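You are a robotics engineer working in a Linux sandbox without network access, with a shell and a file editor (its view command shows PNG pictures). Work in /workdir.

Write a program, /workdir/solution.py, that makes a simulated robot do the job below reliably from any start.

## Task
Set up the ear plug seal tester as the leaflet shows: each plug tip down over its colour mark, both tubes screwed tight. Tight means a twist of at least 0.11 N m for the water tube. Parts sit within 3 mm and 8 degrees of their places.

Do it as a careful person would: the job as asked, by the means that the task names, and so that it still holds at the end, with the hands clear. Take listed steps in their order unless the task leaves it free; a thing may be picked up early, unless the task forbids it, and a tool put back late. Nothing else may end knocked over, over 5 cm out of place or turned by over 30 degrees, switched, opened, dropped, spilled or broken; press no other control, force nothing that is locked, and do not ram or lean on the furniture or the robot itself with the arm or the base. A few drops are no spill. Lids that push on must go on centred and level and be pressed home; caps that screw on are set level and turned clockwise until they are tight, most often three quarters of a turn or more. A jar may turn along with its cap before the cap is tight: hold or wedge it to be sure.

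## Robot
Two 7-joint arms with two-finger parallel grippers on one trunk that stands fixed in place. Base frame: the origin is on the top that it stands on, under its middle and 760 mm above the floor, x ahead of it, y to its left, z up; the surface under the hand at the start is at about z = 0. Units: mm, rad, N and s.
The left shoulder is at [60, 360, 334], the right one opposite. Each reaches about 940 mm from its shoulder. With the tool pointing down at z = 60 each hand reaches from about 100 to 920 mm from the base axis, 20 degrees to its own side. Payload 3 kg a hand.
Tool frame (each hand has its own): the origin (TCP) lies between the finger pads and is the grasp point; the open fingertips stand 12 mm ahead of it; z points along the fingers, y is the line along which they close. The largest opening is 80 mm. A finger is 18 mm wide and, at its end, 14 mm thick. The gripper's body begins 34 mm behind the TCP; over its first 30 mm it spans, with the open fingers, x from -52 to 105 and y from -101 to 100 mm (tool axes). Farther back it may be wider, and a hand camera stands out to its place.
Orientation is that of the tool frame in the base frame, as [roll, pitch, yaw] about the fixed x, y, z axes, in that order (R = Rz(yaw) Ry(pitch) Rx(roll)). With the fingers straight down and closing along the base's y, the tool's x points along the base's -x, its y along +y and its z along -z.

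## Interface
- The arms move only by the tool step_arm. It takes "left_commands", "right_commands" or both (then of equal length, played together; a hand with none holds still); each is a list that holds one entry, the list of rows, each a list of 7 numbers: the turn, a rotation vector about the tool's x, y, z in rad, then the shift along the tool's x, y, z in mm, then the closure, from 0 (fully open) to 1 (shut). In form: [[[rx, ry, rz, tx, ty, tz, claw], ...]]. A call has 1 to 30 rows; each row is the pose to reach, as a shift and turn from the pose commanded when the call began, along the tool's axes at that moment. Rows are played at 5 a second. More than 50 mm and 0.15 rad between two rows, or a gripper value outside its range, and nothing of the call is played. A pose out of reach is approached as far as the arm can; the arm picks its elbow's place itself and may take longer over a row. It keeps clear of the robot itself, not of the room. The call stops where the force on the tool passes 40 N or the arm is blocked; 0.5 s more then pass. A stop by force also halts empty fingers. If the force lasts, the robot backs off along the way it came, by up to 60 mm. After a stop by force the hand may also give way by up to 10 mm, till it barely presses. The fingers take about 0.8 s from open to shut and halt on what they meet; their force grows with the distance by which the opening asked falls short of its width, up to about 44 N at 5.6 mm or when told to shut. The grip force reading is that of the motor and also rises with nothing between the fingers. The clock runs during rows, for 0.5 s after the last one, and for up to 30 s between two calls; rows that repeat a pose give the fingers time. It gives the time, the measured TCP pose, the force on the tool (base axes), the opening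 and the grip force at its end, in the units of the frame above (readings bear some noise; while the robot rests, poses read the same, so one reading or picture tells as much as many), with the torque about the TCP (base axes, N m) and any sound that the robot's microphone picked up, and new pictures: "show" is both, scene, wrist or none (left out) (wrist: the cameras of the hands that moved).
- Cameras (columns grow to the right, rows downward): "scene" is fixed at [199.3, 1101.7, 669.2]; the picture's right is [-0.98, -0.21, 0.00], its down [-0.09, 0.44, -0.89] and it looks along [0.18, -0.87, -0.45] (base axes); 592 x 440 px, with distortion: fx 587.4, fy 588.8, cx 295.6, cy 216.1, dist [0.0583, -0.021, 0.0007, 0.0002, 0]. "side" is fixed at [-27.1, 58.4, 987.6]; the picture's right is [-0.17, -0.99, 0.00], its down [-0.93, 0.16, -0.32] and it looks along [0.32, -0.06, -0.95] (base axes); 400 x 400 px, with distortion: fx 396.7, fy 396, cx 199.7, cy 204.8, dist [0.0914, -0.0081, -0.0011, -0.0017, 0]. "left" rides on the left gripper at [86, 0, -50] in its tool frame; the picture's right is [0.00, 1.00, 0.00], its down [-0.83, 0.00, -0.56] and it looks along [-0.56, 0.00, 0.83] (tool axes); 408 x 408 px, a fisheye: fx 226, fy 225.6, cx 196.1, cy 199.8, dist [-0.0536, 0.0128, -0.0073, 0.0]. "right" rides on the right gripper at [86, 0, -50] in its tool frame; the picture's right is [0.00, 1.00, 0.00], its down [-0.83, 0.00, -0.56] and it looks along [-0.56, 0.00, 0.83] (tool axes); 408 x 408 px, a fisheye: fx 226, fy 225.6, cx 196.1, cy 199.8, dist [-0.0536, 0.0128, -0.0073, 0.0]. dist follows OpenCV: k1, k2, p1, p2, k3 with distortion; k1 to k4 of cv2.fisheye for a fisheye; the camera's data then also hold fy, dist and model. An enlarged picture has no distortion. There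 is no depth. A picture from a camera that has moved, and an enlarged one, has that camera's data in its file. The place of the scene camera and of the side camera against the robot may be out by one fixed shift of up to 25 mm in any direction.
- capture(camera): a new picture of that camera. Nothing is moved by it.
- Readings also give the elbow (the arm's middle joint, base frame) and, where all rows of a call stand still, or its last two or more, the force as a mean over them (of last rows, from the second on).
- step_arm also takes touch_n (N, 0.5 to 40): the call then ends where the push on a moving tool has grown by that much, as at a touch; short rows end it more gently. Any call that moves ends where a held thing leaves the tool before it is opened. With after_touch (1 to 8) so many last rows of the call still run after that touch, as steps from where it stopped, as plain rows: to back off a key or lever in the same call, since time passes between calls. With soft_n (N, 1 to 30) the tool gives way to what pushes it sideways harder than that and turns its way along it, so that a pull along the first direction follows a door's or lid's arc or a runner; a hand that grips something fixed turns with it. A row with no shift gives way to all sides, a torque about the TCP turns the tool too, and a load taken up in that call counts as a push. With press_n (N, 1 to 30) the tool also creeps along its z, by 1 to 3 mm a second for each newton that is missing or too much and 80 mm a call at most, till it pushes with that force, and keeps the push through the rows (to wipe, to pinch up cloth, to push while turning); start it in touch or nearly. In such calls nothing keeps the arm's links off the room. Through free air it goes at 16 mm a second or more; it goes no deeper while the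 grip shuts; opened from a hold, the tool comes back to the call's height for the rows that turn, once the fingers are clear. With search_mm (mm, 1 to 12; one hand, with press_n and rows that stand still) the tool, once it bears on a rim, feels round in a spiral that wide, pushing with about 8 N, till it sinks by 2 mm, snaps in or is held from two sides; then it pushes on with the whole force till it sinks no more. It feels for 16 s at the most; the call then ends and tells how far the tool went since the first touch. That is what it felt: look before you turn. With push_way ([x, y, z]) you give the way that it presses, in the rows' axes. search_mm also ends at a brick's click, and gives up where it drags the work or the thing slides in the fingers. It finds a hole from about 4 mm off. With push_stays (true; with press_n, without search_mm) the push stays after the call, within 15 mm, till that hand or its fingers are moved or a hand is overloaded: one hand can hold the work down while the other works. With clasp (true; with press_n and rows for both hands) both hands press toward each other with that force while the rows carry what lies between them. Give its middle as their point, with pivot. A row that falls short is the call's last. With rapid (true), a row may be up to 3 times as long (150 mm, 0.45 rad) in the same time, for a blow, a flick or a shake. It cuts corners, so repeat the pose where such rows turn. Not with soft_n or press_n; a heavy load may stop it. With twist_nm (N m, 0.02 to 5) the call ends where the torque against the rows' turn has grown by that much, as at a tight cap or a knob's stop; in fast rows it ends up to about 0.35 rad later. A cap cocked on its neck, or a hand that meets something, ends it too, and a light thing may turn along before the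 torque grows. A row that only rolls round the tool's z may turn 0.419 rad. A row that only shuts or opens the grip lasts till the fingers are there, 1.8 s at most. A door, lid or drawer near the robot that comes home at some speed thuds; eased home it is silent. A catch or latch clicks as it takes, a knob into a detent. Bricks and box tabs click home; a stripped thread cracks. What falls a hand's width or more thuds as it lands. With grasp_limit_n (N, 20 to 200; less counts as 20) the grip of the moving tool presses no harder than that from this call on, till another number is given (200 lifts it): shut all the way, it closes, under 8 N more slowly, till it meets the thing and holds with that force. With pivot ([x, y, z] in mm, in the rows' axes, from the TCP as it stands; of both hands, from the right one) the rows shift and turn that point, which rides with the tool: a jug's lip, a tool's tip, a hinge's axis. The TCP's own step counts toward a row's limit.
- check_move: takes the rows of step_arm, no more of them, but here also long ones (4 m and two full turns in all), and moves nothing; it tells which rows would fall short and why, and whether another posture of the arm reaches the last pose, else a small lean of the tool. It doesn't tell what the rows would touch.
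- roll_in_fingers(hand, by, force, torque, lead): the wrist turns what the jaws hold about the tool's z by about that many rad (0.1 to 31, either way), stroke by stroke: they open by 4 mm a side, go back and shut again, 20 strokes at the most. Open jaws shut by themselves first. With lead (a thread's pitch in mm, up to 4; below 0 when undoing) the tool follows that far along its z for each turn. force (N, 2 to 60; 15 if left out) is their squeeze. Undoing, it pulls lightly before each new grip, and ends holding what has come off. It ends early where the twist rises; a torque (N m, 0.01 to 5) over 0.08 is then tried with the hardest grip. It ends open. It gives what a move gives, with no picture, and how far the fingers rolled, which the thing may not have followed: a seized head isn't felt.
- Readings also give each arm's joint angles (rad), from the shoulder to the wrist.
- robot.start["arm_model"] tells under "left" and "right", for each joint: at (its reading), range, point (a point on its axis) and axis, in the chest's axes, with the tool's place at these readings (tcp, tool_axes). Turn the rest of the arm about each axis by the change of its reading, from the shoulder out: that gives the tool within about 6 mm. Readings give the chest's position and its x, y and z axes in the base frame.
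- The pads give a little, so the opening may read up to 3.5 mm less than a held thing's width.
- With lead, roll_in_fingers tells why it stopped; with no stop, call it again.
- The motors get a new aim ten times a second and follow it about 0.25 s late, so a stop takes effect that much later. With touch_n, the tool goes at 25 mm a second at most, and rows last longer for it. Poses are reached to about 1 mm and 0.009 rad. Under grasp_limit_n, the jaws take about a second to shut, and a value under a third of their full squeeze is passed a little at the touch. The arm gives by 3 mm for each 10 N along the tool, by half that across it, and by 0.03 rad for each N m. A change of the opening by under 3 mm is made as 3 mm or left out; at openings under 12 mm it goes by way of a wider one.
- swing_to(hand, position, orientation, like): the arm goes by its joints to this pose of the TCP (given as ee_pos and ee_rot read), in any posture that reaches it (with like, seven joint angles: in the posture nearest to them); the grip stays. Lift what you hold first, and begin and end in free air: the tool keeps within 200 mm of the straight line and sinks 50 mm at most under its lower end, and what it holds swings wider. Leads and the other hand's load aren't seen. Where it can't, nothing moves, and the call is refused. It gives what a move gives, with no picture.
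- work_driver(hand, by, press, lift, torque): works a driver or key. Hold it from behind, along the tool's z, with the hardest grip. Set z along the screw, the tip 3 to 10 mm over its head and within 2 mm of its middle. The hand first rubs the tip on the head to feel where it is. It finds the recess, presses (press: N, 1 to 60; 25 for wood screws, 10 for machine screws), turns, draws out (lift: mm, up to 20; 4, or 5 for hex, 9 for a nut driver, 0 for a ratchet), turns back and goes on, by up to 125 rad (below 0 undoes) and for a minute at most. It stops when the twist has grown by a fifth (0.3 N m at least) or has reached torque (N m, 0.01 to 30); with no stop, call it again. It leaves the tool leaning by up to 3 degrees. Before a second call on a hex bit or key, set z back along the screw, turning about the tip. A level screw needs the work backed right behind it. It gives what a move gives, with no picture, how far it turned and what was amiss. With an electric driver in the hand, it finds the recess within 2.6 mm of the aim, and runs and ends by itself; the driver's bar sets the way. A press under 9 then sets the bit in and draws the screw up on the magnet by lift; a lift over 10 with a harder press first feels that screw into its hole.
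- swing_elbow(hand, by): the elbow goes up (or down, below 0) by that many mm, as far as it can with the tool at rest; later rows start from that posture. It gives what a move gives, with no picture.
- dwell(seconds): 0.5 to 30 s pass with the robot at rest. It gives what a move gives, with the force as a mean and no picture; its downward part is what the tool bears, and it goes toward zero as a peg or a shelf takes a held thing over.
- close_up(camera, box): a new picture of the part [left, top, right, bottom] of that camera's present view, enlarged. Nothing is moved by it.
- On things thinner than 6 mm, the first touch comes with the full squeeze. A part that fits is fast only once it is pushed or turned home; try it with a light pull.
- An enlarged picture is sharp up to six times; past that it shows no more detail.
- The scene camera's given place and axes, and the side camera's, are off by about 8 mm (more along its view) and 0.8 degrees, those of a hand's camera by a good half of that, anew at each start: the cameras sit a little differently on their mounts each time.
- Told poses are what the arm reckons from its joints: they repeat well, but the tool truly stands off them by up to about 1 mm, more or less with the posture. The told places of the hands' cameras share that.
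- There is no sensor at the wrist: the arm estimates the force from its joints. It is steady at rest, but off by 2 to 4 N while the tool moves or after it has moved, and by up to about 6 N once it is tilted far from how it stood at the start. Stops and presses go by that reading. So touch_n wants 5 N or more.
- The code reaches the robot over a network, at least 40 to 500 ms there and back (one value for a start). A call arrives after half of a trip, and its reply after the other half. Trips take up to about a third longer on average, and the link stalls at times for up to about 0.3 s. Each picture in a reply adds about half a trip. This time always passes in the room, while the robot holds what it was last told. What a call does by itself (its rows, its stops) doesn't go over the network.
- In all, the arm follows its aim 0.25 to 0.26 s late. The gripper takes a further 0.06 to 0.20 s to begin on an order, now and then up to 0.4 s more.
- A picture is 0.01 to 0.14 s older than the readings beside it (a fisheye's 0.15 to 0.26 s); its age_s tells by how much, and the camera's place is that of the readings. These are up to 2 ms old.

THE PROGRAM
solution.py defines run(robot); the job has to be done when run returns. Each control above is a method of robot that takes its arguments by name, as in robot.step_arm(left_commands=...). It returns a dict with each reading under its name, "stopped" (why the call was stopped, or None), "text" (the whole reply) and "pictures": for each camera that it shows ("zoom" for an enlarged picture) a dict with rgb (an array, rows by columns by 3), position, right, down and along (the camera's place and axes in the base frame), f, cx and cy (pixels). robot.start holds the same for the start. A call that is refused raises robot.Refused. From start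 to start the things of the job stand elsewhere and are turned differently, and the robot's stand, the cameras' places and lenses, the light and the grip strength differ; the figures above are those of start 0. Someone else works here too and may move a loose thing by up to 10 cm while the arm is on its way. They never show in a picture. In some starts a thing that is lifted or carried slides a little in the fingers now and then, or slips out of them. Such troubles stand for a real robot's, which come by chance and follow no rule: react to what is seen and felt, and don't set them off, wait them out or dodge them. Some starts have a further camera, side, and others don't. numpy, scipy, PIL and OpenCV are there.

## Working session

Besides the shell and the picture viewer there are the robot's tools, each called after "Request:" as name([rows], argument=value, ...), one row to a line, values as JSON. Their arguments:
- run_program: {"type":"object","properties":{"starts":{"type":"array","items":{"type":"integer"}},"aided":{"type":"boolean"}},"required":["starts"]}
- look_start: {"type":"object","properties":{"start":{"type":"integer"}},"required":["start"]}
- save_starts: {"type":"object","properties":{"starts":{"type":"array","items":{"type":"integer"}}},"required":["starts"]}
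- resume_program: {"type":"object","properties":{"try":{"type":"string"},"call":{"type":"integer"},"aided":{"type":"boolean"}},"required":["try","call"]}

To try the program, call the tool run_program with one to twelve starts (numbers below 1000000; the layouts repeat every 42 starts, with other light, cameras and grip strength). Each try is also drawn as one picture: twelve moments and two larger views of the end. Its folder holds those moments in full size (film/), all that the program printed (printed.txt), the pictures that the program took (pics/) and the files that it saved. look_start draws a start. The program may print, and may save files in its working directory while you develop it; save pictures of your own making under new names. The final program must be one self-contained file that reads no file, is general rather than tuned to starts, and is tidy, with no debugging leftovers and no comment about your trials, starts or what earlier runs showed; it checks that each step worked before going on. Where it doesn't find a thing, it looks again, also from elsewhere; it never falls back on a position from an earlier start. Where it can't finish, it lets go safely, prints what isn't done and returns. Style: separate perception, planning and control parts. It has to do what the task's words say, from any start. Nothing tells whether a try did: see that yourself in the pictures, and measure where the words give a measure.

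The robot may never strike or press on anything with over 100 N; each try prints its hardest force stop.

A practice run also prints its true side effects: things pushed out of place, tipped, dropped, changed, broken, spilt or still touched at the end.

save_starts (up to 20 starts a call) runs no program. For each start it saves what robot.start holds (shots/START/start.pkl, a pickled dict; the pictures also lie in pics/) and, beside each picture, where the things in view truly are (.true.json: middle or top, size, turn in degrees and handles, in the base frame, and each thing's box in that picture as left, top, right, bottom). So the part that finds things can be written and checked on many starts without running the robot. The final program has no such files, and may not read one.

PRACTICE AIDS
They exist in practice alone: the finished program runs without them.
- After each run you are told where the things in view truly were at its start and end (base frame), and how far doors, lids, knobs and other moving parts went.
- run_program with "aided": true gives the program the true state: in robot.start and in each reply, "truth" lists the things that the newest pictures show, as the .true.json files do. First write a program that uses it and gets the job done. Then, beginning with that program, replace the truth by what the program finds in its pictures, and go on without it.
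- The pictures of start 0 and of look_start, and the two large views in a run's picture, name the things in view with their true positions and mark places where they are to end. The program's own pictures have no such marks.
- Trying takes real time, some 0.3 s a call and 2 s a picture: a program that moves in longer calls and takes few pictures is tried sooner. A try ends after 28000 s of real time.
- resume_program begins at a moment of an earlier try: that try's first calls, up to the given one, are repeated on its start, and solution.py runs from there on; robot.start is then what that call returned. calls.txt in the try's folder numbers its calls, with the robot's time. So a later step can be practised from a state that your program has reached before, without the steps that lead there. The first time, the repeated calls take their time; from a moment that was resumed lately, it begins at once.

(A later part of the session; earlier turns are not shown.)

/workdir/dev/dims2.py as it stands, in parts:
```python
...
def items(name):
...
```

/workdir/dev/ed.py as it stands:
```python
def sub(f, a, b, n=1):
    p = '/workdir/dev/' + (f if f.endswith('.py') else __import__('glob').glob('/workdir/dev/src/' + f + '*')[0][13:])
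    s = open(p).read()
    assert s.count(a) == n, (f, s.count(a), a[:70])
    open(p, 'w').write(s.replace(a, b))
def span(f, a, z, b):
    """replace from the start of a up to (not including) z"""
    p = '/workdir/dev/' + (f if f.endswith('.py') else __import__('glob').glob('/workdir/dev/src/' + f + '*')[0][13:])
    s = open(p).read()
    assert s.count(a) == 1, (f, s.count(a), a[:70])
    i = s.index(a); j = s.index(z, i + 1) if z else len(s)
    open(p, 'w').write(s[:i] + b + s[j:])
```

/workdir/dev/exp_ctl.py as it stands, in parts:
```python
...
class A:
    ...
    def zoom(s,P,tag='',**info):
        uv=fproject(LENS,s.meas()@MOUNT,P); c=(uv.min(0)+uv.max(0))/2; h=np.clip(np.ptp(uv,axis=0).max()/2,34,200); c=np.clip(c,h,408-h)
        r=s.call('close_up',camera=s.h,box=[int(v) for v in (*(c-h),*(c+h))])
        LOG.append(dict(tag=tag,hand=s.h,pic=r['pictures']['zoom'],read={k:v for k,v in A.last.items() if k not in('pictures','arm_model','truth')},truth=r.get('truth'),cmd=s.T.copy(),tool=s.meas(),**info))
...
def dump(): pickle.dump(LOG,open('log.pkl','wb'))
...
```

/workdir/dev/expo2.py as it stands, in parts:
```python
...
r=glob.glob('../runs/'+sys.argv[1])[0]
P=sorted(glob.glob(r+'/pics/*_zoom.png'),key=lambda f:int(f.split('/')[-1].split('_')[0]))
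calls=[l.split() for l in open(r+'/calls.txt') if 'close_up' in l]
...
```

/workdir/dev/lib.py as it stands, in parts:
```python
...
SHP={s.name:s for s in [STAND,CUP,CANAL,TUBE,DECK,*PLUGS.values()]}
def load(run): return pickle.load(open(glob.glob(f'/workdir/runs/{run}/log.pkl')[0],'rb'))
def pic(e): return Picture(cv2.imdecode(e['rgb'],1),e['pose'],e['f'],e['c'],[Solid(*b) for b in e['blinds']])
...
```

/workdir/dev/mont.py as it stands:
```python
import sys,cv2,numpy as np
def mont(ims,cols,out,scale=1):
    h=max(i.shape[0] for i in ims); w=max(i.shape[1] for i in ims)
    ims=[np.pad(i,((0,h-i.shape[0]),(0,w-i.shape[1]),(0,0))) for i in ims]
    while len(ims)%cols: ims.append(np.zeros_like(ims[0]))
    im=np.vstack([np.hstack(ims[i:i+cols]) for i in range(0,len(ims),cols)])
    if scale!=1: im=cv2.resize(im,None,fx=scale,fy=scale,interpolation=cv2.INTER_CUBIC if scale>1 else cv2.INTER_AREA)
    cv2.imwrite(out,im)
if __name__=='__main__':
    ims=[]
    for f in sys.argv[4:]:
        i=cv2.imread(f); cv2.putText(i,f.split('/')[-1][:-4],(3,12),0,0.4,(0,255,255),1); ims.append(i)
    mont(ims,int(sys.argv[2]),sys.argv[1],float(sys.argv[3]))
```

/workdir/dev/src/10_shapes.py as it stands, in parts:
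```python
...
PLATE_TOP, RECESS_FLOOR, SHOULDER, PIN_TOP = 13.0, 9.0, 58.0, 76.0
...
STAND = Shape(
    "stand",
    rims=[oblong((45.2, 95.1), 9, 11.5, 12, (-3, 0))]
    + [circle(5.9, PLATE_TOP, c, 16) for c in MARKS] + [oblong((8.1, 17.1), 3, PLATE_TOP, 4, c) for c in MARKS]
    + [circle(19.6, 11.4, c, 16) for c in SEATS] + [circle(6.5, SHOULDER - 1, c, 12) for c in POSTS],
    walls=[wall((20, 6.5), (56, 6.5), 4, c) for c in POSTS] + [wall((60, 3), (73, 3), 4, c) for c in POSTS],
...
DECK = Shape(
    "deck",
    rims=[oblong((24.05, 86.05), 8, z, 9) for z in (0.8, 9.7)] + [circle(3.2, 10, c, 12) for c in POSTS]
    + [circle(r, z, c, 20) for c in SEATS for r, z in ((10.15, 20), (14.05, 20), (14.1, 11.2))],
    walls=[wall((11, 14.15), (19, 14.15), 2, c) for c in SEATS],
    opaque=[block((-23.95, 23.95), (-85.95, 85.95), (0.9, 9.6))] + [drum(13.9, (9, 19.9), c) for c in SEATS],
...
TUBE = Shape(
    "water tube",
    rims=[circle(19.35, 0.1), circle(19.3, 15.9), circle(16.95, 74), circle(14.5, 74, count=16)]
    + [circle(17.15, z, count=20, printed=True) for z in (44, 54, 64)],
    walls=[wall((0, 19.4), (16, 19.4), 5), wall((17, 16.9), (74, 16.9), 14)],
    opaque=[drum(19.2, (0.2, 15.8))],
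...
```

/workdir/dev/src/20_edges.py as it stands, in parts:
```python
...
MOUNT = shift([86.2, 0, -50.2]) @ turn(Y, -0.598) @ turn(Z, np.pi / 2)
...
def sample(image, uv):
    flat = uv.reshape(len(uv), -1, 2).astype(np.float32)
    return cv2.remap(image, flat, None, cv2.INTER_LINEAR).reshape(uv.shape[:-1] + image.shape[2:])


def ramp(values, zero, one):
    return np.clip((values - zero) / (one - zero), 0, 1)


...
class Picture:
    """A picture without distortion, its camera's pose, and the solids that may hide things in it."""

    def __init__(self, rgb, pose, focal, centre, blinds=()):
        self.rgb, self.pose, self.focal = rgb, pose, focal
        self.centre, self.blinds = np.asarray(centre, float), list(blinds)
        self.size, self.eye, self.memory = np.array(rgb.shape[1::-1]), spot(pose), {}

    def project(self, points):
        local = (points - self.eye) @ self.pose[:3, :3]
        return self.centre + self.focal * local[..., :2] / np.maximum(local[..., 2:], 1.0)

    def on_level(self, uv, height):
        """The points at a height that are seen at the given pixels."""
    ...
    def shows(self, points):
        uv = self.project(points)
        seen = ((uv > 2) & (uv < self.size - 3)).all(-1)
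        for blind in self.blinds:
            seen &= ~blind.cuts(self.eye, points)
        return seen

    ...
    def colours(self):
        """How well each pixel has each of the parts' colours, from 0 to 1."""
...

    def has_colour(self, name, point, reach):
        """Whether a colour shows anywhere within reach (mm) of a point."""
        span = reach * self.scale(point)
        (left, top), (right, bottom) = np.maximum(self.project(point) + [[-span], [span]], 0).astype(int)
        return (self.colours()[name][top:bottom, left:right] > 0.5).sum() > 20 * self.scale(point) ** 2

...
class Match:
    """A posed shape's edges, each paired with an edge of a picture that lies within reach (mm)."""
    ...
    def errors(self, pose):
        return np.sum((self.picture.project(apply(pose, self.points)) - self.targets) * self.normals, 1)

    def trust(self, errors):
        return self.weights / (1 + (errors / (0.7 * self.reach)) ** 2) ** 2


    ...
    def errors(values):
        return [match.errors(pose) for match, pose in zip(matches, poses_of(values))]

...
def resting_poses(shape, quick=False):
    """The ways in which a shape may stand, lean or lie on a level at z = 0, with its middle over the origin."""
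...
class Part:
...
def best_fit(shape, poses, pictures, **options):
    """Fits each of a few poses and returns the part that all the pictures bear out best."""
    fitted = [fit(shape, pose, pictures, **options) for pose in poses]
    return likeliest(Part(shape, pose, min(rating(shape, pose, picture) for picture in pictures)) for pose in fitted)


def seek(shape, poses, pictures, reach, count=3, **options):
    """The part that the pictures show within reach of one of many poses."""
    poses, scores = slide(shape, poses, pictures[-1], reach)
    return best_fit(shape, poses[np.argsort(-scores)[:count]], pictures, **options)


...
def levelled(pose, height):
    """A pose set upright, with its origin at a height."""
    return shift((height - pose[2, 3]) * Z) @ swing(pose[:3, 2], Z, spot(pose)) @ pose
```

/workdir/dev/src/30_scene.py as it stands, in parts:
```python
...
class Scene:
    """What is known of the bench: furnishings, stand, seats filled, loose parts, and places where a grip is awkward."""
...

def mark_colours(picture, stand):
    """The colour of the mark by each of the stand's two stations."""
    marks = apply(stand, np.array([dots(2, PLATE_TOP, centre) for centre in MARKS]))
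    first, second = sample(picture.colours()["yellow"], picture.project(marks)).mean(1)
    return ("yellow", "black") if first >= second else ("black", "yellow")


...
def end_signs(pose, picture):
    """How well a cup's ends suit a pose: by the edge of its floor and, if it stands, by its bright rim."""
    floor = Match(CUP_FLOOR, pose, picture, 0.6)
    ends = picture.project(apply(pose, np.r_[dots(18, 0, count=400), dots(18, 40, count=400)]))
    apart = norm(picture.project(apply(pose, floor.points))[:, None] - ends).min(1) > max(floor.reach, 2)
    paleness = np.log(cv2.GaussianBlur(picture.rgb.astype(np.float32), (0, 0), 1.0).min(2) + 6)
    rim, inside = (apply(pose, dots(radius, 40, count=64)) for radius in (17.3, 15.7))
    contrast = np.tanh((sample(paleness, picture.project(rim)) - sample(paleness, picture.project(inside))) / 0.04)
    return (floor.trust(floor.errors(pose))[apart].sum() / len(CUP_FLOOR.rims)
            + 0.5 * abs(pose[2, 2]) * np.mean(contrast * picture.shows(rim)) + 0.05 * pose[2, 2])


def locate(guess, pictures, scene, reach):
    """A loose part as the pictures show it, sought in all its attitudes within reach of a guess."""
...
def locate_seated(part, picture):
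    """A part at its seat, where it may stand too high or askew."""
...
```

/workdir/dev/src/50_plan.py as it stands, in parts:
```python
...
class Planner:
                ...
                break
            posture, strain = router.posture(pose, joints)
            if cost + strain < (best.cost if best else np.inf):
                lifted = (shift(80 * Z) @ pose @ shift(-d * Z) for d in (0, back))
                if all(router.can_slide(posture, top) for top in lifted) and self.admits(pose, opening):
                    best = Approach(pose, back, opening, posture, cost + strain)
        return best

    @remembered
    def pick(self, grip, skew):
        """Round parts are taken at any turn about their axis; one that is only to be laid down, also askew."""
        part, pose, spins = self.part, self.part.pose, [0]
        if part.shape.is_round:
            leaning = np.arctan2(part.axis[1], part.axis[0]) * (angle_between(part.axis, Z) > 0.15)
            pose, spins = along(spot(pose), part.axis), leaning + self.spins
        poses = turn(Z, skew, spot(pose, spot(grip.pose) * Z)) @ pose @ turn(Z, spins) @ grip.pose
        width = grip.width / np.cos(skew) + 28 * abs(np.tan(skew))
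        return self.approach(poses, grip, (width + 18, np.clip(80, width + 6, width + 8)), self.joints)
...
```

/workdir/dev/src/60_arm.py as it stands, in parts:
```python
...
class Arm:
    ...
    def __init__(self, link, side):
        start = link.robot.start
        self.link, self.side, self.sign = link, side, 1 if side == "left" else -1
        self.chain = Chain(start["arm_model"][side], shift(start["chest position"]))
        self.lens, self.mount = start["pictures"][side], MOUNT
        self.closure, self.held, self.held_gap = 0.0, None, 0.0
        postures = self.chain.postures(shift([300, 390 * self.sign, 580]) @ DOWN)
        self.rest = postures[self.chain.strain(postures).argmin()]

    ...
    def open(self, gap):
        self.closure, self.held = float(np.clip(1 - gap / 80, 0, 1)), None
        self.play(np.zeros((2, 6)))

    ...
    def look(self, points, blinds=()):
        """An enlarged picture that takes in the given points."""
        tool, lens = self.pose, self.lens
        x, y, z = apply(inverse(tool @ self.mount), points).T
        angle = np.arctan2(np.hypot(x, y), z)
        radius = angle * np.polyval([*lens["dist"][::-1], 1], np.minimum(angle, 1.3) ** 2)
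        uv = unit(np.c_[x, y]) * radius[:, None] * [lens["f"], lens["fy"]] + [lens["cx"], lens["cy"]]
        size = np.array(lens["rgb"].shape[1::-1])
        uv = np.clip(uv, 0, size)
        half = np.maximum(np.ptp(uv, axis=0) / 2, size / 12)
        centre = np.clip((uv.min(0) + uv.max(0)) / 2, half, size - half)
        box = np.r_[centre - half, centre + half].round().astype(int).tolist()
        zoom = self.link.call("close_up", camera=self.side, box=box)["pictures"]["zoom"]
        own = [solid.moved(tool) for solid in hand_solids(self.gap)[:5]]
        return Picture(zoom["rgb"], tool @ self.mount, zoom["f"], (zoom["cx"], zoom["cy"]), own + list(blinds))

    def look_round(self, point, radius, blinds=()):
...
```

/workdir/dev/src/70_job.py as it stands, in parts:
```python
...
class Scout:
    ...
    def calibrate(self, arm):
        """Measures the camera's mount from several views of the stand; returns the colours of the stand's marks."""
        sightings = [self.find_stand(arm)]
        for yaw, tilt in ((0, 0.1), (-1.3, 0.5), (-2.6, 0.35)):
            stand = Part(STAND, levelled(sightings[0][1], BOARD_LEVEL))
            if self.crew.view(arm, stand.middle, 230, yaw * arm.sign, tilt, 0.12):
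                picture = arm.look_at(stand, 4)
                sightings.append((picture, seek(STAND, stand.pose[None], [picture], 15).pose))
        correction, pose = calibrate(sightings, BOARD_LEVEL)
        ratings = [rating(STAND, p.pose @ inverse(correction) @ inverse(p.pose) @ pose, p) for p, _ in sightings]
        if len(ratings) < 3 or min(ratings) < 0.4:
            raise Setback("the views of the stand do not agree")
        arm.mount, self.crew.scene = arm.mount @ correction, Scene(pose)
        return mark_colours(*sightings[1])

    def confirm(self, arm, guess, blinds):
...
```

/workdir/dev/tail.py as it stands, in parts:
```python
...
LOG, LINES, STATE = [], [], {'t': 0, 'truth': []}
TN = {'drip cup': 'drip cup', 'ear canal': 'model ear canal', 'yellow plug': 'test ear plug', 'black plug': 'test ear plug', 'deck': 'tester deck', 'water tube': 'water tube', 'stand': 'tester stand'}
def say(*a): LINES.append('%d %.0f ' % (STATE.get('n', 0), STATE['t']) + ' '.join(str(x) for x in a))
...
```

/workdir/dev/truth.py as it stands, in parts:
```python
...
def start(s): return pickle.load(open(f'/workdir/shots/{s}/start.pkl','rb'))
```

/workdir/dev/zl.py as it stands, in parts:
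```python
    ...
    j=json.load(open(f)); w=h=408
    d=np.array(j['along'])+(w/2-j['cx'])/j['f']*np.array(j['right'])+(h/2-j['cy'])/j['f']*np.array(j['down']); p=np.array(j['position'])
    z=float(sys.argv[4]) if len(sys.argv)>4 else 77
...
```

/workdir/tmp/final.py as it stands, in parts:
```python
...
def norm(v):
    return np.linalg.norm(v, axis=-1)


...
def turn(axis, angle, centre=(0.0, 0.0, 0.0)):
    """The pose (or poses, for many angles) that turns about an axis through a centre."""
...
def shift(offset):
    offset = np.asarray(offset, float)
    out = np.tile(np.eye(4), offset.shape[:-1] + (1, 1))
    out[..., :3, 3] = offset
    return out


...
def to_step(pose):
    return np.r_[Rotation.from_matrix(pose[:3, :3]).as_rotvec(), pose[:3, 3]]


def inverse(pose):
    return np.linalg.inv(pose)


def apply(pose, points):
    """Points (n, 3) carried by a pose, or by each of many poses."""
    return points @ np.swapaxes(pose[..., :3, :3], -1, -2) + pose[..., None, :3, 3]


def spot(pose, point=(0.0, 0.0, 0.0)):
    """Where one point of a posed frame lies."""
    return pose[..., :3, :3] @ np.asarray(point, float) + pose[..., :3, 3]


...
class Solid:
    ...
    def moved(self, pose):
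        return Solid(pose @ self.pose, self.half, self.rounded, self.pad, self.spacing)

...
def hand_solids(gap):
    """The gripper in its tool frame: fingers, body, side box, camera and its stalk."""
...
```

View /workdir/tmp/a.png

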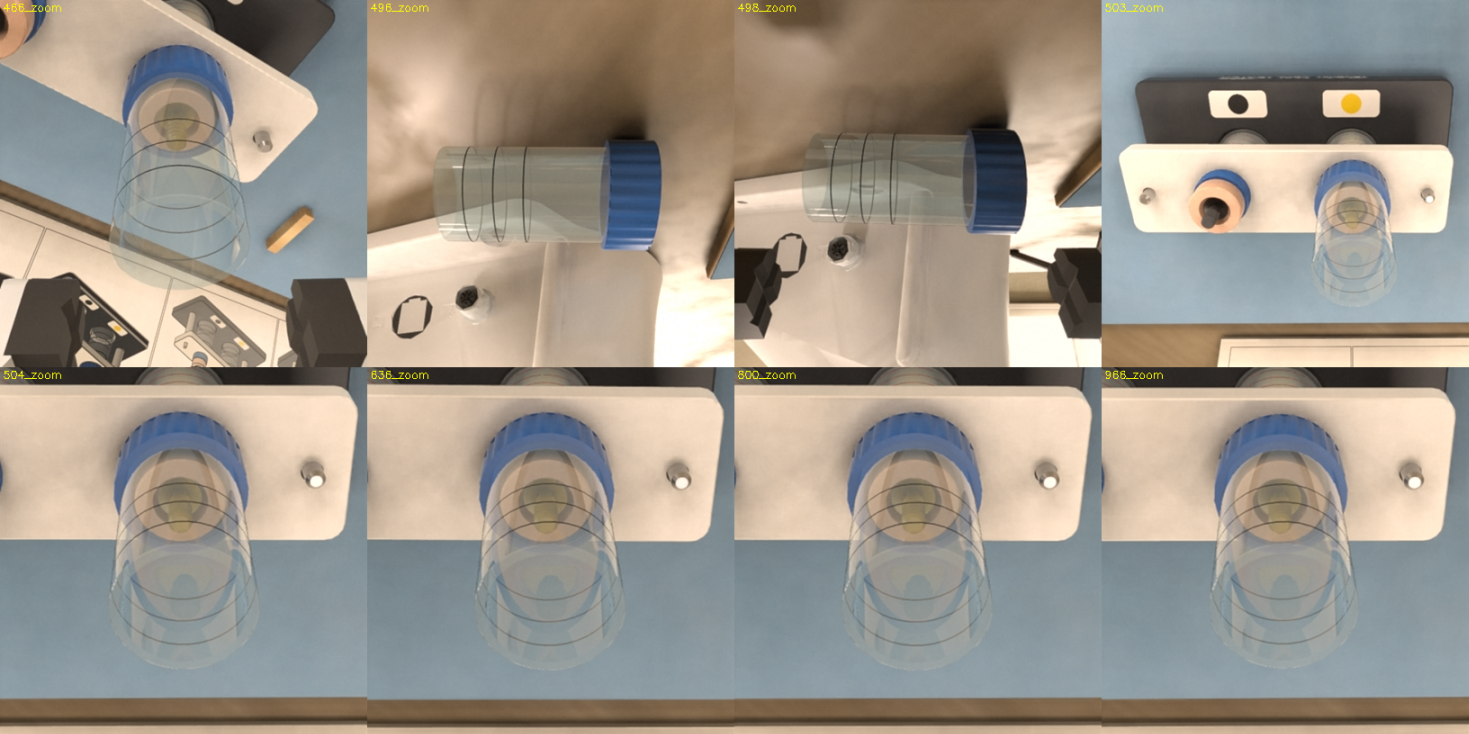

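```bash
cd /workdir/dev && cat > off.py <<'EOF'
from lib import *
import json
class Run:
    def __init__(s,name):
        s.dir=glob.glob('/workdir/runs/'+name)[0]
        s.ids=sorted(int(f.split('/')[-1].split('_')[0]) for f in glob.glob(s.dir+'/pics/*_zoom.png'))
    def pic(s,n,corr=np.eye(4),gap=50,blinds=()):
        f=f'{s.dir}/pics/{n:03d}_zoom'; j=json.load(open(f+'.json')); P=shift(j['position'])
        P[:3,:3]=Rotation.from_matrix(np.array([j['right'],j['down'],j['along']]).T).as_matrix()
        tool=P@inverse(MOUNT)
        return Picture(cv2.imread(f+'.png')[...,::-1].copy(),P@corr,j['f'],(j['cx'],j['cy']),[b.moved(tool) for b in hand_solids(gap)[:5]]+list(blinds))
    def cal(s,k):
        sight=[]
        for n in s.ids[4*k:4*k+4]:
            p=s.pic(n,gap=80)
            pose=seek(STAND,shift([280,20,9])@resting_poses(STAND),[p],90).pose if not sight else seek(STAND,levelled(sight[0][1],9)[None],[p],15).pose
            sight.append((p,pose))
        return (*calibrate(sight,9),sight)
def colscore(shape,pose,p):
    out={}
    for c,pts in shape.colours.items():
        pts=apply(pose,pts); pts=pts[p.shows(pts)]; uv=p.project(pts)
        out[c]=(round(float(sample(p.colours()[c],uv).mean()),2),np.median(sample(p.rgb,uv),0))
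    return out
def edgescore(shape,pose,p):
    m=Match(shape,pose,p,0.7); return m.trust(m.errors(pose)).sum()/max(m.plain.sum(),12)
EOF
cat > t_o1.py <<'EOF'
from off import *
r=Run('036_start810056')
for k in (0,1):
    corr,stand,sight=r.cal(k); print(k,to_step(corr),spot(stand),[colscore(STAND,q,p)['white'][1] for p,q in sight])
    for n in (466,504,636,800):
        p=r.pic(n,corr); part=Part(TUBE,stand@shift([0,34,68])); f=locate_seated(part,p)
        print(n,f.middle,round(f.score,2),round(edgescore(TUBE,f.pose,p),2),colscore(TUBE,f.pose,p))
    for n in (496,498):
        p=r.pic(n,corr,80); g=Part(TUBE,shift([77,-245,18])@turn(Z,np.radians(172))@turn(Y,np.radians(92.3))@shift(-TUBE.middle))
        f=best_fit(TUBE,[g.pose],[p]); print(n,f.middle,round(f.score,2),round(edgescore(TUBE,f.pose,p),2),colscore(TUBE,f.pose,p))
EOF
python3 t_o1.py
```

```text
0 [-0.   -0.    0.   -2.26 -1.07  3.97] [246.83  -0.25   9.  ] [array([255. , 245. , 217.5]), array([255., 251., 223.]), array([255. , 233. , 210.5]), array([255. , 255. , 254.5])]
466 [247.16  34.11 113.76] 0.29 0.55 {'blue': (0.22, array([ 92.5, 100.5, 130. ]))}
504 [243.86  33.56 108.79] 0.0 0.37 {'blue': (0.0, array([129. , 121.5, 134. ]))}
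636 [247.26  33.81 113.73] 0.0 0.56 {'blue': (0.03, array([ 94. , 107.5, 130.5]))}
800 [247.23  33.76 113.63] 0.0 0.54 {'blue': (0.04, array([ 97., 111., 135.]))}
496 [  76.94 -244.9    17.83] 0.55 0.55 {'blue': (0.52, array([ 51.,  75., 109.]))}
498 [  76.93 -244.63   17.97] 0.06 0.53 {'blue': (0.13, array([36.5, 50. , 68. ]))}
1 [ 0.01  0.01  0.01 -1.73  0.66 -0.9 ] [245.58  -0.45   9.  ] [array([217., 209., 194.]), array([206.5, 198. , 180.5]), array([195.5, 187. , 170.5]), array([203. , 194.5, 179.5])]
466 [244.58  34.24 117.85] 0.29 0.54 {'blue': (0.22, array([ 90.5, 101. , 130. ]))}
504 [245.2   35.94 117.31] 0.0 0.54 {'blue': (0.03, array([ 97., 111., 136.]))}
636 [245.17  35.91 117.19] 0.0 0.54 {'blue': (0.03, array([ 93.5, 108. , 131. ]))}
800 [245.17  35.89 116.95] 0.0 0.53 {'blue': (0.04, array([ 97. , 111. , 134.5]))}
496 [  79.35 -240.8    20.47] 0.55 0.55 {'blue': (0.53, array([ 51.5,  76. , 109.5]))}
498 [  78.94 -240.92   20.59] 0.06 0.52 {'blue': (0.12, array([37.5, 50. , 68.5]))}
```

```bash
cd /workdir/dev && ls ../runs/*/log.pkl | cut -d/ -f3 | cut -d_ -f1 | uniq -c | tr '\n' ' '; cat > wb_collect.py <<'EOF'
from off import *
OUT={}; done=set()
for f in sorted(glob.glob('../runs/*/log.pkl'),reverse=True):
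    run=f.split('/')[2]; st=run.split('start')[1]
    if st in done: continue
    try: L=pickle.load(open(f,'rb'))
    except Exception: continue
    if len(L)<60 or 'fits' not in L[0]: continue
    done.add(st)
    for side in ('left','right'):
        E=[e for e in L if e['side']==side]; S=[]; plate=[]; burnt=[]
        for e in E[:4]:
            p=pic(e); p.rgb=np.ascontiguousarray(p.rgb)
            q=seek(STAND,shift([280,20,9])@resting_poses(STAND)[44:53],[p],90) if not S else seek(STAND,levelled(S[0],9)[None],[p],15)
            S.append(q.pose)
            pts=apply(q.pose,np.mgrid[-40:37:6,-88:89:8,13:14].reshape(3,-1).T.astype(float))
            plate.append(sample(cv2.blur(p.rgb.astype(np.float32),(5,5)),p.project(pts))); burnt.append((p.rgb.min(2)>248).mean())
        fits=[]
        for k,e in enumerate(E):
            for ft in e['fits']:
                sh=SHP[ft[1]]
                if not sh.colours or not sh.is_round: continue
                p=pic(e); es=edgescore(sh,ft[2],p); (c,pts),=sh.colours.items(); pts=apply(ft[2],pts); pts=pts[p.shows(pts)]
                if not len(pts): continue
                T=[norm(spot(ft[2],sh.middle)-t['centre']) for t in e['truth'] if t['name'].split()[-1]==sh.name.split()[-1]]
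                fits.append(dict(tag=ft[0],name=ft[1],edge=es,score=ft[3],rgb=sample(cv2.GaussianBlur(p.rgb.astype(np.float32),(0,0),1),p.project(pts)),med=np.median(p.rgb[...,1]),err=min(T) if T else None,i=next(i for i,x in enumerate(L) if x is e)))
        OUT[run,side]=dict(plate=np.array(plate),burnt=burnt,fits=fits)
    pickle.dump(OUT,open('../tmp/wb.pkl','wb'))
print(len(OUT))
EOF
timeout 570 python3 wb_collect.py; python3 -c "
import pickle; print(len(pickle.load(open('/workdir/tmp/wb.pkl','rb'))))"
```

```text
      1 007       1 008       1 009       1 010       4 011      10 012       2 013       4 014       2 015       8 016       4 018      10 019      12 022      12 023      12 024      10 029       6 030       1 033       1 034 130
130
```

```bash
cd /workdir/dev && cat > wb_an.py <<'EOF'
import pickle,numpy as np
np.set_printoptions(precision=2,suppress=True,linewidth=170)
D=pickle.load(open('../tmp/wb.pkl','rb'))
lg=lambda v:np.log(np.asarray(v,float)+6)
PC=[0,1,5,25,50,75,95,99,100]
cast={k:np.median(lg(v['plate']).reshape(-1,3)-lg(v['plate']).reshape(-1,3)[:,1:2],0) for k,v in D.items()}
lev={k:np.median(v['plate'][...,1]) for k,v in D.items()}
C=np.array(list(cast.values())); print('r-g',np.percentile(C[:,0],PC)); print('b-g',np.percentile(C[:,2],PC)); print('b-r',np.percentile(C[:,2]-C[:,0],PC)); print('lev',np.percentile(list(lev.values()),PC)); print('burnt',np.percentile([np.mean(v['burnt']) for v in D.values()],PC))
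for name,feats in (('water tube',[(2,0)]),('yellow plug',[(1,2)]),('ear canal',[(0,1),(1,2)]),('black plug',[(0,2)])):
    for a,b in feats:
        raw,bal=[],[]
        for k,v in D.items():
            for f in v['fits']:
                if f['name']==name and f['err'] is not None and f['err']<3 and f['edge']>0.35:
                    d=np.percentile(lg(f['rgb'])[:,a]-lg(f['rgb'])[:,b],60); raw.append(d); bal.append(d-(cast[k][a]-cast[k][b]))
        raw,bal=np.array(raw),np.array(bal)
        print(name,(a,b),len(raw),'\n  raw',np.percentile(raw,PC),raw.std().round(3),'\n  bal',np.percentile(bal,PC),bal.std().round(3))
    g=np.array([f['score']/f['edge'] for v in D.values() for f in v['fits'] if f['name']==name and f['err'] is not None and f['err']<3 and f['edge']>0.35]); print('  gate',np.percentile(g,PC),(g<0.8).sum())
EOF
python3 wb_an.py; cat > t_o2.py <<'EOF'
from off import *
for name in ('036_start810056','036_start564509'):
  r=Run(name)
  for k in (0,1):
    corr,stand,sight=r.cal(k)
    v=np.concatenate([sample(cv2.blur(p.rgb.astype(np.float32),(5,5)),p.project(apply(q,np.mgrid[-40:37:6,-88:89:8,13:14].reshape(3,-1).T.astype(float)))) for p,q in sight]); l=np.log(v+6)
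    print(name,k,np.median(l-l[:,1:2],0),np.median(v[:,1]),[(p.rgb.min(2)>248).mean().round(2) for p,q in sight])
EOF
python3 t_o2.py
```

```text
r-g [-0.1  -0.08 -0.07 -0.04 -0.02  0.    0.03  0.04  0.06]
b-g [-0.04 -0.03 -0.02  0.02  0.03  0.06  0.09  0.1   0.11]
b-r [-0.07 -0.06 -0.03  0.02  0.05  0.09  0.14  0.17  0.19]
lev [52.55 54.46 58.76 63.95 68.56 74.25 86.06 93.23 94.72]
burnt [0.   0.   0.   0.   0.   0.   0.01 0.01 0.02]
water tube (2, 0) 1139 
  raw [0.31 0.54 0.62 0.77 0.87 0.95 1.03 1.09 1.15] 0.126 
  bal [0.33 0.51 0.59 0.73 0.81 0.88 0.97 1.04 1.08] 0.113
  gate [0.3  0.64 0.91 1.   1.   1.02 1.16 1.34 1.45] 24
yellow plug (1, 2) 498 
  raw [0.25 0.63 0.92 1.09 1.28 1.42 1.62 1.74 1.82] 0.235 
  bal [0.35 0.73 0.97 1.14 1.32 1.46 1.66 1.77 1.84] 0.231
  gate [0.36 0.9  1.   1.   1.   1.01 1.17 1.3  1.65] 2
ear canal (0, 1) 1163 
  raw [0.04 0.1  0.13 0.17 0.19 0.21 0.24 0.26 0.27] 0.033 
  bal [0.04 0.15 0.18 0.2  0.21 0.22 0.23 0.24 0.27] 0.018
ear canal (1, 2) 1163 
  raw [0.06 0.08 0.1  0.14 0.16 0.18 0.22 0.24 0.28] 0.034 
  bal [0.13 0.16 0.17 0.18 0.19 0.21 0.22 0.24 0.32] 0.019
  gate [0.   0.66 0.94 1.   1.   1.   1.15 1.5  2.04] 15
black plug (0, 2) 508 
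  raw [-0.15 -0.14 -0.11 -0.04  0.    0.05  0.14  0.19  0.22] 0.072 
  bal [-0.04 -0.01  0.01  0.03  0.05  0.09  0.14  0.16  0.19] 0.041
  gate [0.   0.85 1.   1.   1.   1.   1.14 1.25 1.3 ] 5
036_start810056 0 [ 0.08  0.   -0.07] 80.409294 [np.float64(0.0), np.float64(0.0), np.float64(0.0), np.float64(0.01)]
036_start810056 1 [ 0.01  0.   -0.03] 63.96004 [np.float64(0.0), np.float64(0.0), np.float64(0.0), np.float64(0.0)]
036_start564509 0 [0.01 0.   0.  ] 164.08682 [np.float64(0.47), np.float64(0.44), np.float64(0.43), np.float64(0.49)]
036_start564509 1 [0.01 0.   0.03] 86.49935 [np.float64(0.01), np.float64(0.01), np.float64(0.01), np.float64(0.01)]
```

```bash
cd /workdir/dev && cat > wb_an2.py <<'EOF'
from off import *
import random
D=pickle.load(open('../tmp/wb.pkl','rb')); PC=[0,1,5,25,50,75,100]
for name in ('water tube','ear canal','yellow plug','black plug'):
  for tag in ('loc','held','seat'):
    F=[f for v in D.values() for f in v['fits'] if f['name']==name and f['tag']==tag and f['err'] is not None]
    T=[f for f in F if f['err']<3]; W=[f for f in F if f['err']>10]
    print(name,tag,len(T),'edge',np.percentile([f['edge'] for f in T],PC),'score',np.percentile([f['score'] for f in T],PC),'| false',len(W),np.sort([f['edge'] for f in W])[-3:])
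TUBE.colours={'none':np.zeros((0,3))}
def rating(shape,pose,picture): return edgescore(shape,pose,picture)
TUBE.colours={}
random.seed(1); R=[]
for (run,side) in random.sample(list(D),14):
    L=load(run); E=[(e,f) for e in L for f in e['fits'] if f[1] in('drip cup','ear canal') and f[0]=='loc']
    for e,f in random.sample(E,5):
        p=pic(e); g=Part(SHP[f[1]],f[2]); sc=Scene(f[6][0])
        q=locate(Part(TUBE,shift(g.middle-spot(f[2],TUBE.middle))@f[2]),[p],sc,20)
        T=[norm(q.middle-t['centre']) for t in e['truth'] if t['name']=='water tube']
        R.append((round(float(q.score),2),f[1],round(min(T+[999]))))
print(sorted(R)[-12:])
EOF
timeout 570 python3 wb_an2.py; python3 - <<'EOF'
import json,glob
seen=set()
for f in glob.glob('/workdir/shots/0/pics/*.true.json'):
    j=json.load(open(f)); T=j if isinstance(j,list) else j.get('things',j)
    for t in T:
        if any(w in t['name'] for w in ('phone','camera','tripod')) and t['name'] not in seen: seen.add(t['name']); print({k:v for k,v in t.items() if k!='box'})
EOF
```

```text
water tube loc 773 edge [0.27 0.41 0.46 0.53 0.57 0.61 0.74] score [0.17 0.34 0.43 0.52 0.57 0.6  0.74] | false 35 [0.34 0.39 0.41]
water tube held 254 edge [0.23 0.28 0.39 0.46 0.51 0.55 0.64] score [0.2  0.42 0.45 0.53 0.57 0.6  0.73] | false 0 []
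water tube seat 121 edge [0.42 0.44 0.47 0.53 0.56 0.59 0.7 ] score [0.3  0.33 0.47 0.53 0.56 0.59 0.7 ] | false 11 [0.11 0.11 0.12]
ear canal loc 726 edge [0.39 0.53 0.58 0.67 0.72 0.77 0.86] score [0.   0.49 0.57 0.66 0.72 0.77 0.86] | false 152 [0.38 0.71 0.88]
ear canal held 301 edge [0.33 0.4  0.43 0.52 0.58 0.62 0.73] score [0.   0.   0.48 0.55 0.61 0.67 0.84] | false 0 []
ear canal seat 138 edge [0.57 0.6  0.63 0.68 0.72 0.75 0.84] score [0.57 0.6  0.63 0.68 0.72 0.75 0.84] | false 38 [0.67 0.68 0.68]
yellow plug loc 304 edge [0.39 0.46 0.54 0.6  0.64 0.68 0.82] score [0.18 0.45 0.54 0.6  0.64 0.68 0.82] | false 50 [0.54 0.55 0.59]
yellow plug held 127 edge [0.35 0.37 0.39 0.43 0.46 0.49 0.62] score [0.42 0.43 0.46 0.49 0.51 0.54 0.7 ] | false 0 []
yellow plug seat 67 edge [0.54 0.55 0.57 0.61 0.66 0.71 0.79] score [0.54 0.55 0.57 0.61 0.66 0.71 0.79] | false 10 [0.27 0.27 0.29]
black plug loc 334 edge [0.39 0.42 0.5  0.57 0.63 0.68 0.8 ] score [0.   0.42 0.5  0.57 0.63 0.67 0.8 ] | false 155 [0.47 0.52 0.58]
black plug held 120 edge [0.39 0.39 0.41 0.45 0.5  0.53 0.68] score [0.42 0.43 0.46 0.51 0.54 0.57 0.68] | false 0 []
black plug seat 54 edge [0.5  0.52 0.58 0.66 0.69 0.71 0.79] score [0.5  0.52 0.58 0.66 0.69 0.71 0.79] | false 13 [0.29 0.29 0.32]
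[(0.31, 'ear canal', 416), (0.32, 'drip cup', 214), (0.33, 'drip cup', 181), (0.33, 'drip cup', 367), (0.33, 'drip cup', 442), (0.33, 'drip cup', 447), (0.34, 'drip cup', 298), (0.35, 'drip cup', 310), (0.36, 'drip cup', 216), (0.42, 'drip cup', 363), (0.47, 'drip cup', 174), (0.55, 'drip cup', 418)]
```

```bash
cd /workdir/dev && python3 - <<'EOF'
import json,glob
seen=set()
for f in glob.glob('/workdir/shots/[0-5]/**/*.true.json',recursive=True):
    j=json.load(open(f)); T=j if isinstance(j,list) else list(j.values())[0]
    for t in T:
        if any(w in t['name'] for w in ('phone','camera','tripod','stand')) and t['name'] not in seen: seen.add(t['name']); print(f.split('/')[3],{k:v for k,v in t.items() if k!='box'})
EOF
cat src/05_solid.py; cat lint.py
```

```text
def surface_distance(local, half, rounded):
    """The signed distance of points from a box or cylinder, given in its own frame."""
    (x, y, z), (a, b, c) = np.moveaxis(np.abs(local), -1, 0), np.moveaxis(half, -1, 0)
    x, y, z = np.sqrt(x * x + rounded * y * y) - a, y - b - 1e6 * rounded, z - c
    outside = np.sqrt(np.maximum(x, 0) ** 2 + np.maximum(y, 0) ** 2 + np.maximum(z, 0) ** 2)
    return outside + np.minimum(np.maximum(np.maximum(x, y), z), 0)


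@functools.cache
def surface_points(half, rounded, spacing):
    """Points along a box's edges, or over a cylinder's wall."""
    marks = [np.linspace(-h, h, int(np.ceil(2 * h / spacing)) + 1) for h in half]
    if rounded:
        ring = half[0] * heading(around(max(8, 3 * len(marks[0]))))
        return np.concatenate([ring + z * Z for z in marks[2]])
    grid = np.stack(np.meshgrid(*marks), -1).reshape(-1, 3)
    return grid[np.isclose(np.abs(grid), half).sum(1) >= 2]


class Solid:
    """A box, or with `rounded` an upright cylinder, grown by `pad` on all sides."""

    def __init__(self, pose, half, rounded=False, pad=0.0, spacing=11.0):
        self.pose, self.half = pose, np.asarray(half, float)
        self.rounded, self.pad, self.spacing = rounded, pad, spacing

    def moved(self, pose):
        return Solid(pose @ self.pose, self.half, self.rounded, self.pad, self.spacing)

    def padded(self, pad):
        return Solid(self.pose, self.half, self.rounded, self.pad + pad, self.spacing)

    def local(self, points):
        return (points - self.pose[:3, 3]) @ self.pose[:3, :3]

    def distance(self, points):
        return surface_distance(self.local(points), self.half, self.rounded) - self.pad

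    def cuts(self, eye, points):
        """Whether the solid stands in the line of sight from the eye to each point."""
        start = self.local(points)
        way = self.local(eye) - start + 1e-9
        enter, leave = 0.0, 1.0
        for i in range(2 * self.rounded, 3):
            middle, spread = -start[..., i] / way[..., i], self.half[i] / np.abs(way[..., i])
            enter, leave = np.maximum(enter, middle - spread), np.minimum(leave, middle + spread)
        if self.rounded:
            (x, y, _), (dx, dy, _) = np.moveaxis(start, -1, 0), np.moveaxis(way, -1, 0)
            run = dx * dx + dy * dy
            middle = -(x * dx + y * dy) / run
            spread = np.sqrt(np.maximum(middle ** 2 - (x * x + y * y - self.half[0] ** 2) / run, 0))
            enter, leave = np.maximum(enter, middle - spread), np.minimum(leave, middle + spread)
        return enter < leave

    def points(self):
        return apply(self.pose, surface_points(tuple(self.half), self.rounded, self.spacing))


def block(x, y, z, **options):
    """The box that spans the given ranges."""
    span = np.sort(np.array([x, y, z], float))
    return Solid(shift(span.mean(1)), np.ptp(span, axis=1) / 2, **options)


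def drum(radius, z, centre=(0.0, 0.0), **options):
    return Solid(shift([*centre, np.mean(z)]), [radius, radius, np.ptp(z) / 2], True, **options)
import sys, symtable, builtins, ast
src = open(sys.argv[1]).read()
top = symtable.symtable(src, 'x', 'exec')
defined = {s.get_name() for s in top.get_symbols() if s.is_assigned() or s.is_imported() or s.is_namespace()} | set(dir(builtins))
used = set()
def walk(t):
    for s in t.get_symbols():
        if s.is_referenced() and (s.is_global() or t is top):
            used.add(s.get_name())
            if s.get_name() not in defined: print('UNDEFINED', s.get_name(), 'in', t.get_name())
    for c in t.get_children(): walk(c)
walk(top)
tree = ast.parse(src)
attrs = {n.attr for n in ast.walk(tree) if isinstance(n, ast.Attribute) and isinstance(n.ctx, ast.Load)}
if len(sys.argv) > 2:
    print('unused globals', sorted(defined - used - set(dir(builtins))))
    print('unused methods', [f.name for c in ast.walk(tree) if isinstance(c, ast.ClassDef) for f in c.body if isinstance(f, ast.FunctionDef) and f.name not in attrs and not f.name.startswith('__')])
    for i, l in enumerate(src.split('\n'), 1):
        if len(l) > 120: print('long', i, len(l))Traceback (most recent call last):
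  File "<stdin>", line 5, in <module>
TypeError: 'float' object is not iterable
```

```bash
cd /workdir/dev && python3 - <<'EOF'
import json,glob
seen=set()
for f in glob.glob('/workdir/shots/0/**/*.true.json',recursive=True):
    j=json.load(open(f)); T=[v for v in j.values() if isinstance(v,list) and v and isinstance(v[0],dict)][0]
    for t in T:
        if any(w in t['name'] for w in ('phone','pocket','swivel','tripod','stand')) and t['name'] not in seen: seen.add(t['name']); print({k:v for k,v in t.items() if k!='box'})
EOF
cp -r src src_v2
python3 - <<'EOF'
from ed import *
# white balance
sub('20','''    """A picture without distortion, its camera's pose, and the solids that may hide things in it."""

    def __init__(self, rgb, pose, focal, centre, blinds=()):
        self.rgb, self.pose, self.focal = rgb, pose, focal
''','''    """A picture without distortion, its camera's pose and colour cast, and the solids that may hide things in it."""

    def __init__(self, rgb, pose, focal, centre, blinds=(), cast=0.0):
        self.rgb, self.pose, self.focal, self.cast = rgb, pose, focal, np.float32(cast)
''')
span('20','''    @remembered
    def colours(self):''','''    def has_colour''','''    def tones(self):
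        """The logarithms of the pixels' red, green and blue, with the colour cast taken out."""
        return np.log(cv2.GaussianBlur(self.rgb.astype(np.float32), (0, 0), 1.0) + 6) - self.cast

    @remembered
    def colours(self):
        """How well each pixel has each of the parts' colours, from 0 to 1."""
        red, green, blue = np.moveaxis(self.tones(), -1, 0)
        usual = np.log(np.float32(min(np.median(self.rgb[..., 1]), 110) + 6))
        grey, lit = ramp(np.abs(red - blue - 0.05), 0.32, 0.2), np.maximum(ramp(red - usual, 0, 0.25), 0.3)
        return {"blue": ramp(blue - red, 0.44, 0.68),
                "yellow": ramp(green - blue, 0.43, 0.7),
                "peach": ramp(red - green, 0.06, 0.12) * ramp(green - blue, 0.46, 0.34) * lit,
                "black": grey * ramp(green - usual, -0.1, -0.35),
                "white": grey * ramp(green - usual, -0.05, 0.2)}

''')
sub('30','''    paleness = np.log(cv2.GaussianBlur(picture.rgb.astype(np.float32), (0, 0), 1.0).min(2) + 6)
''','''    paleness = picture.tones().min(2)
''')
sub('30','''def mark_colours(picture, stand):''','''def colour_cast(sightings):
    """A camera's colour cast, by the stand's grey plate, from pictures and the stand's pose in each."""
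    plate = np.mgrid[-40:37:6, -88:89:8, 0:1].reshape(3, -1).T + PLATE_TOP * Z
    tones = np.concatenate([sample(p.tones(), p.project(apply(stand, plate))) for p, stand in sightings])
    return np.median(tones - tones[:, 1:2], axis=0)


def is_burnt_out(picture):
    return (picture.rgb.min(2) > 248).mean() > 0.1


def mark_colours(picture, stand):''')
sub('60','''        self.lens, self.mount = start["pictures"][side], MOUNT
''','''        self.lens, self.mount, self.cast, self.dazzled = start["pictures"][side], MOUNT, 0.0, False
''')
sub('60','''        own = [solid.moved(tool) for solid in hand_solids(self.gap)[:5]]
        return Picture(zoom["rgb"], tool @ self.mount, zoom["f"], (zoom["cx"], zoom["cy"]), own + list(blinds))
''','''        blinds = [solid.moved(tool) for solid in hand_solids(self.gap)[:5]] + list(blinds)
        return Picture(zoom["rgb"], tool @ self.mount, zoom["f"], (zoom["cx"], zoom["cy"]), blinds, self.cast)
''')
sub('70','''        """Measures the camera's mount from several views of the stand; returns the colours of the stand's marks."""''',
'''        """Measures the camera's mount and cast from views of the stand; returns the colours of the stand's marks."""''')
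sub('70','''        return mark_colours(*sightings[1])
''','''        arm.cast, arm.dazzled = colour_cast(sightings), is_burnt_out(sightings[1][0])
        return mark_colours(*sightings[1])
''')
EOF
cat > t_o3.py <<'EOF'
from off import *
# balanced colours of the board, the table and the deck
import random
D=pickle.load(open('../tmp/wb.pkl','rb')); lg=lambda v:np.log(np.asarray(v,float)+6); PC=[0,1,5,25,50,75,95,99,100]
B=[];K=[];T=[]
for (run,side),v in list(D.items())[::3]:
    t=lg(v['plate']).reshape(-1,3); cast=np.median(t-t[:,1:2],0); L=load(run)
    bench=[f[6][0] for e in L for f in e['fits'] if f[6]][0]
    for e in [e for e in L if e['side']==side]:
        p=pic(e); p.cast=np.float32(cast)
        for pts,out in ((apply(bench,np.mgrid[-80:140:20,-340:340:20,0:1].reshape(3,-1).T*1.),B),(apply(bench,np.mgrid[-150:-110:10,-240:240:20,-9:-8].reshape(3,-1).T*1.),T)):
            pts=pts[p.shows(pts)&(np.abs(pts[:,1]-bench[1,3])>130)]
            if len(pts)>20: x=np.median(sample(p.tones(),p.project(pts))@np.array([[1,-1,0],[0,1,-1],[-1,0,1]]).T,0); out.append(x)
        for f in e['fits']:
            if f[1]=='deck' and f[3]>0.45:
                pts=apply(f[2],DECK.colours['white']); pts=pts[p.shows(pts)]
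                if len(pts)>4: K.append(np.median(sample(p.tones(),p.project(pts))@np.array([[1,-1,0],[0,1,-1],[-1,0,1]]).T,0))
for n,a in (('board',B),('table',T),('deck',K)): print(n,len(a),'\n',np.percentile(a,PC,axis=0).T)
EOF
timeout 500 python3 t_o3.py
```

```text
board 2193 
 [[-0.2  -0.2  -0.19 -0.19 -0.18 -0.17 -0.15 -0.02  0.2 ]
 [-0.13 -0.12 -0.11 -0.11 -0.1  -0.1  -0.08  0.01  0.18]
 [-0.39  0.02  0.24  0.27  0.28  0.29  0.31  0.31  0.33]]
table 299 
 [[-0.09 -0.06  0.03  0.12  0.14  0.15  0.15  0.21  0.24]
 [-0.08  0.04  0.1   0.22  0.25  0.26  0.27  0.27  0.27]
 [-0.47 -0.42 -0.42 -0.41 -0.39 -0.35 -0.11 -0.    0.18]]
deck 552 
 [[-0.02  0.    0.02  0.03  0.03  0.04  0.04  0.05  0.06]
 [ 0.02  0.04  0.05  0.06  0.06  0.07  0.08  0.08  0.1 ]
 [-0.16 -0.14 -0.11 -0.11 -0.1  -0.09 -0.07 -0.05 -0.  ]]
```

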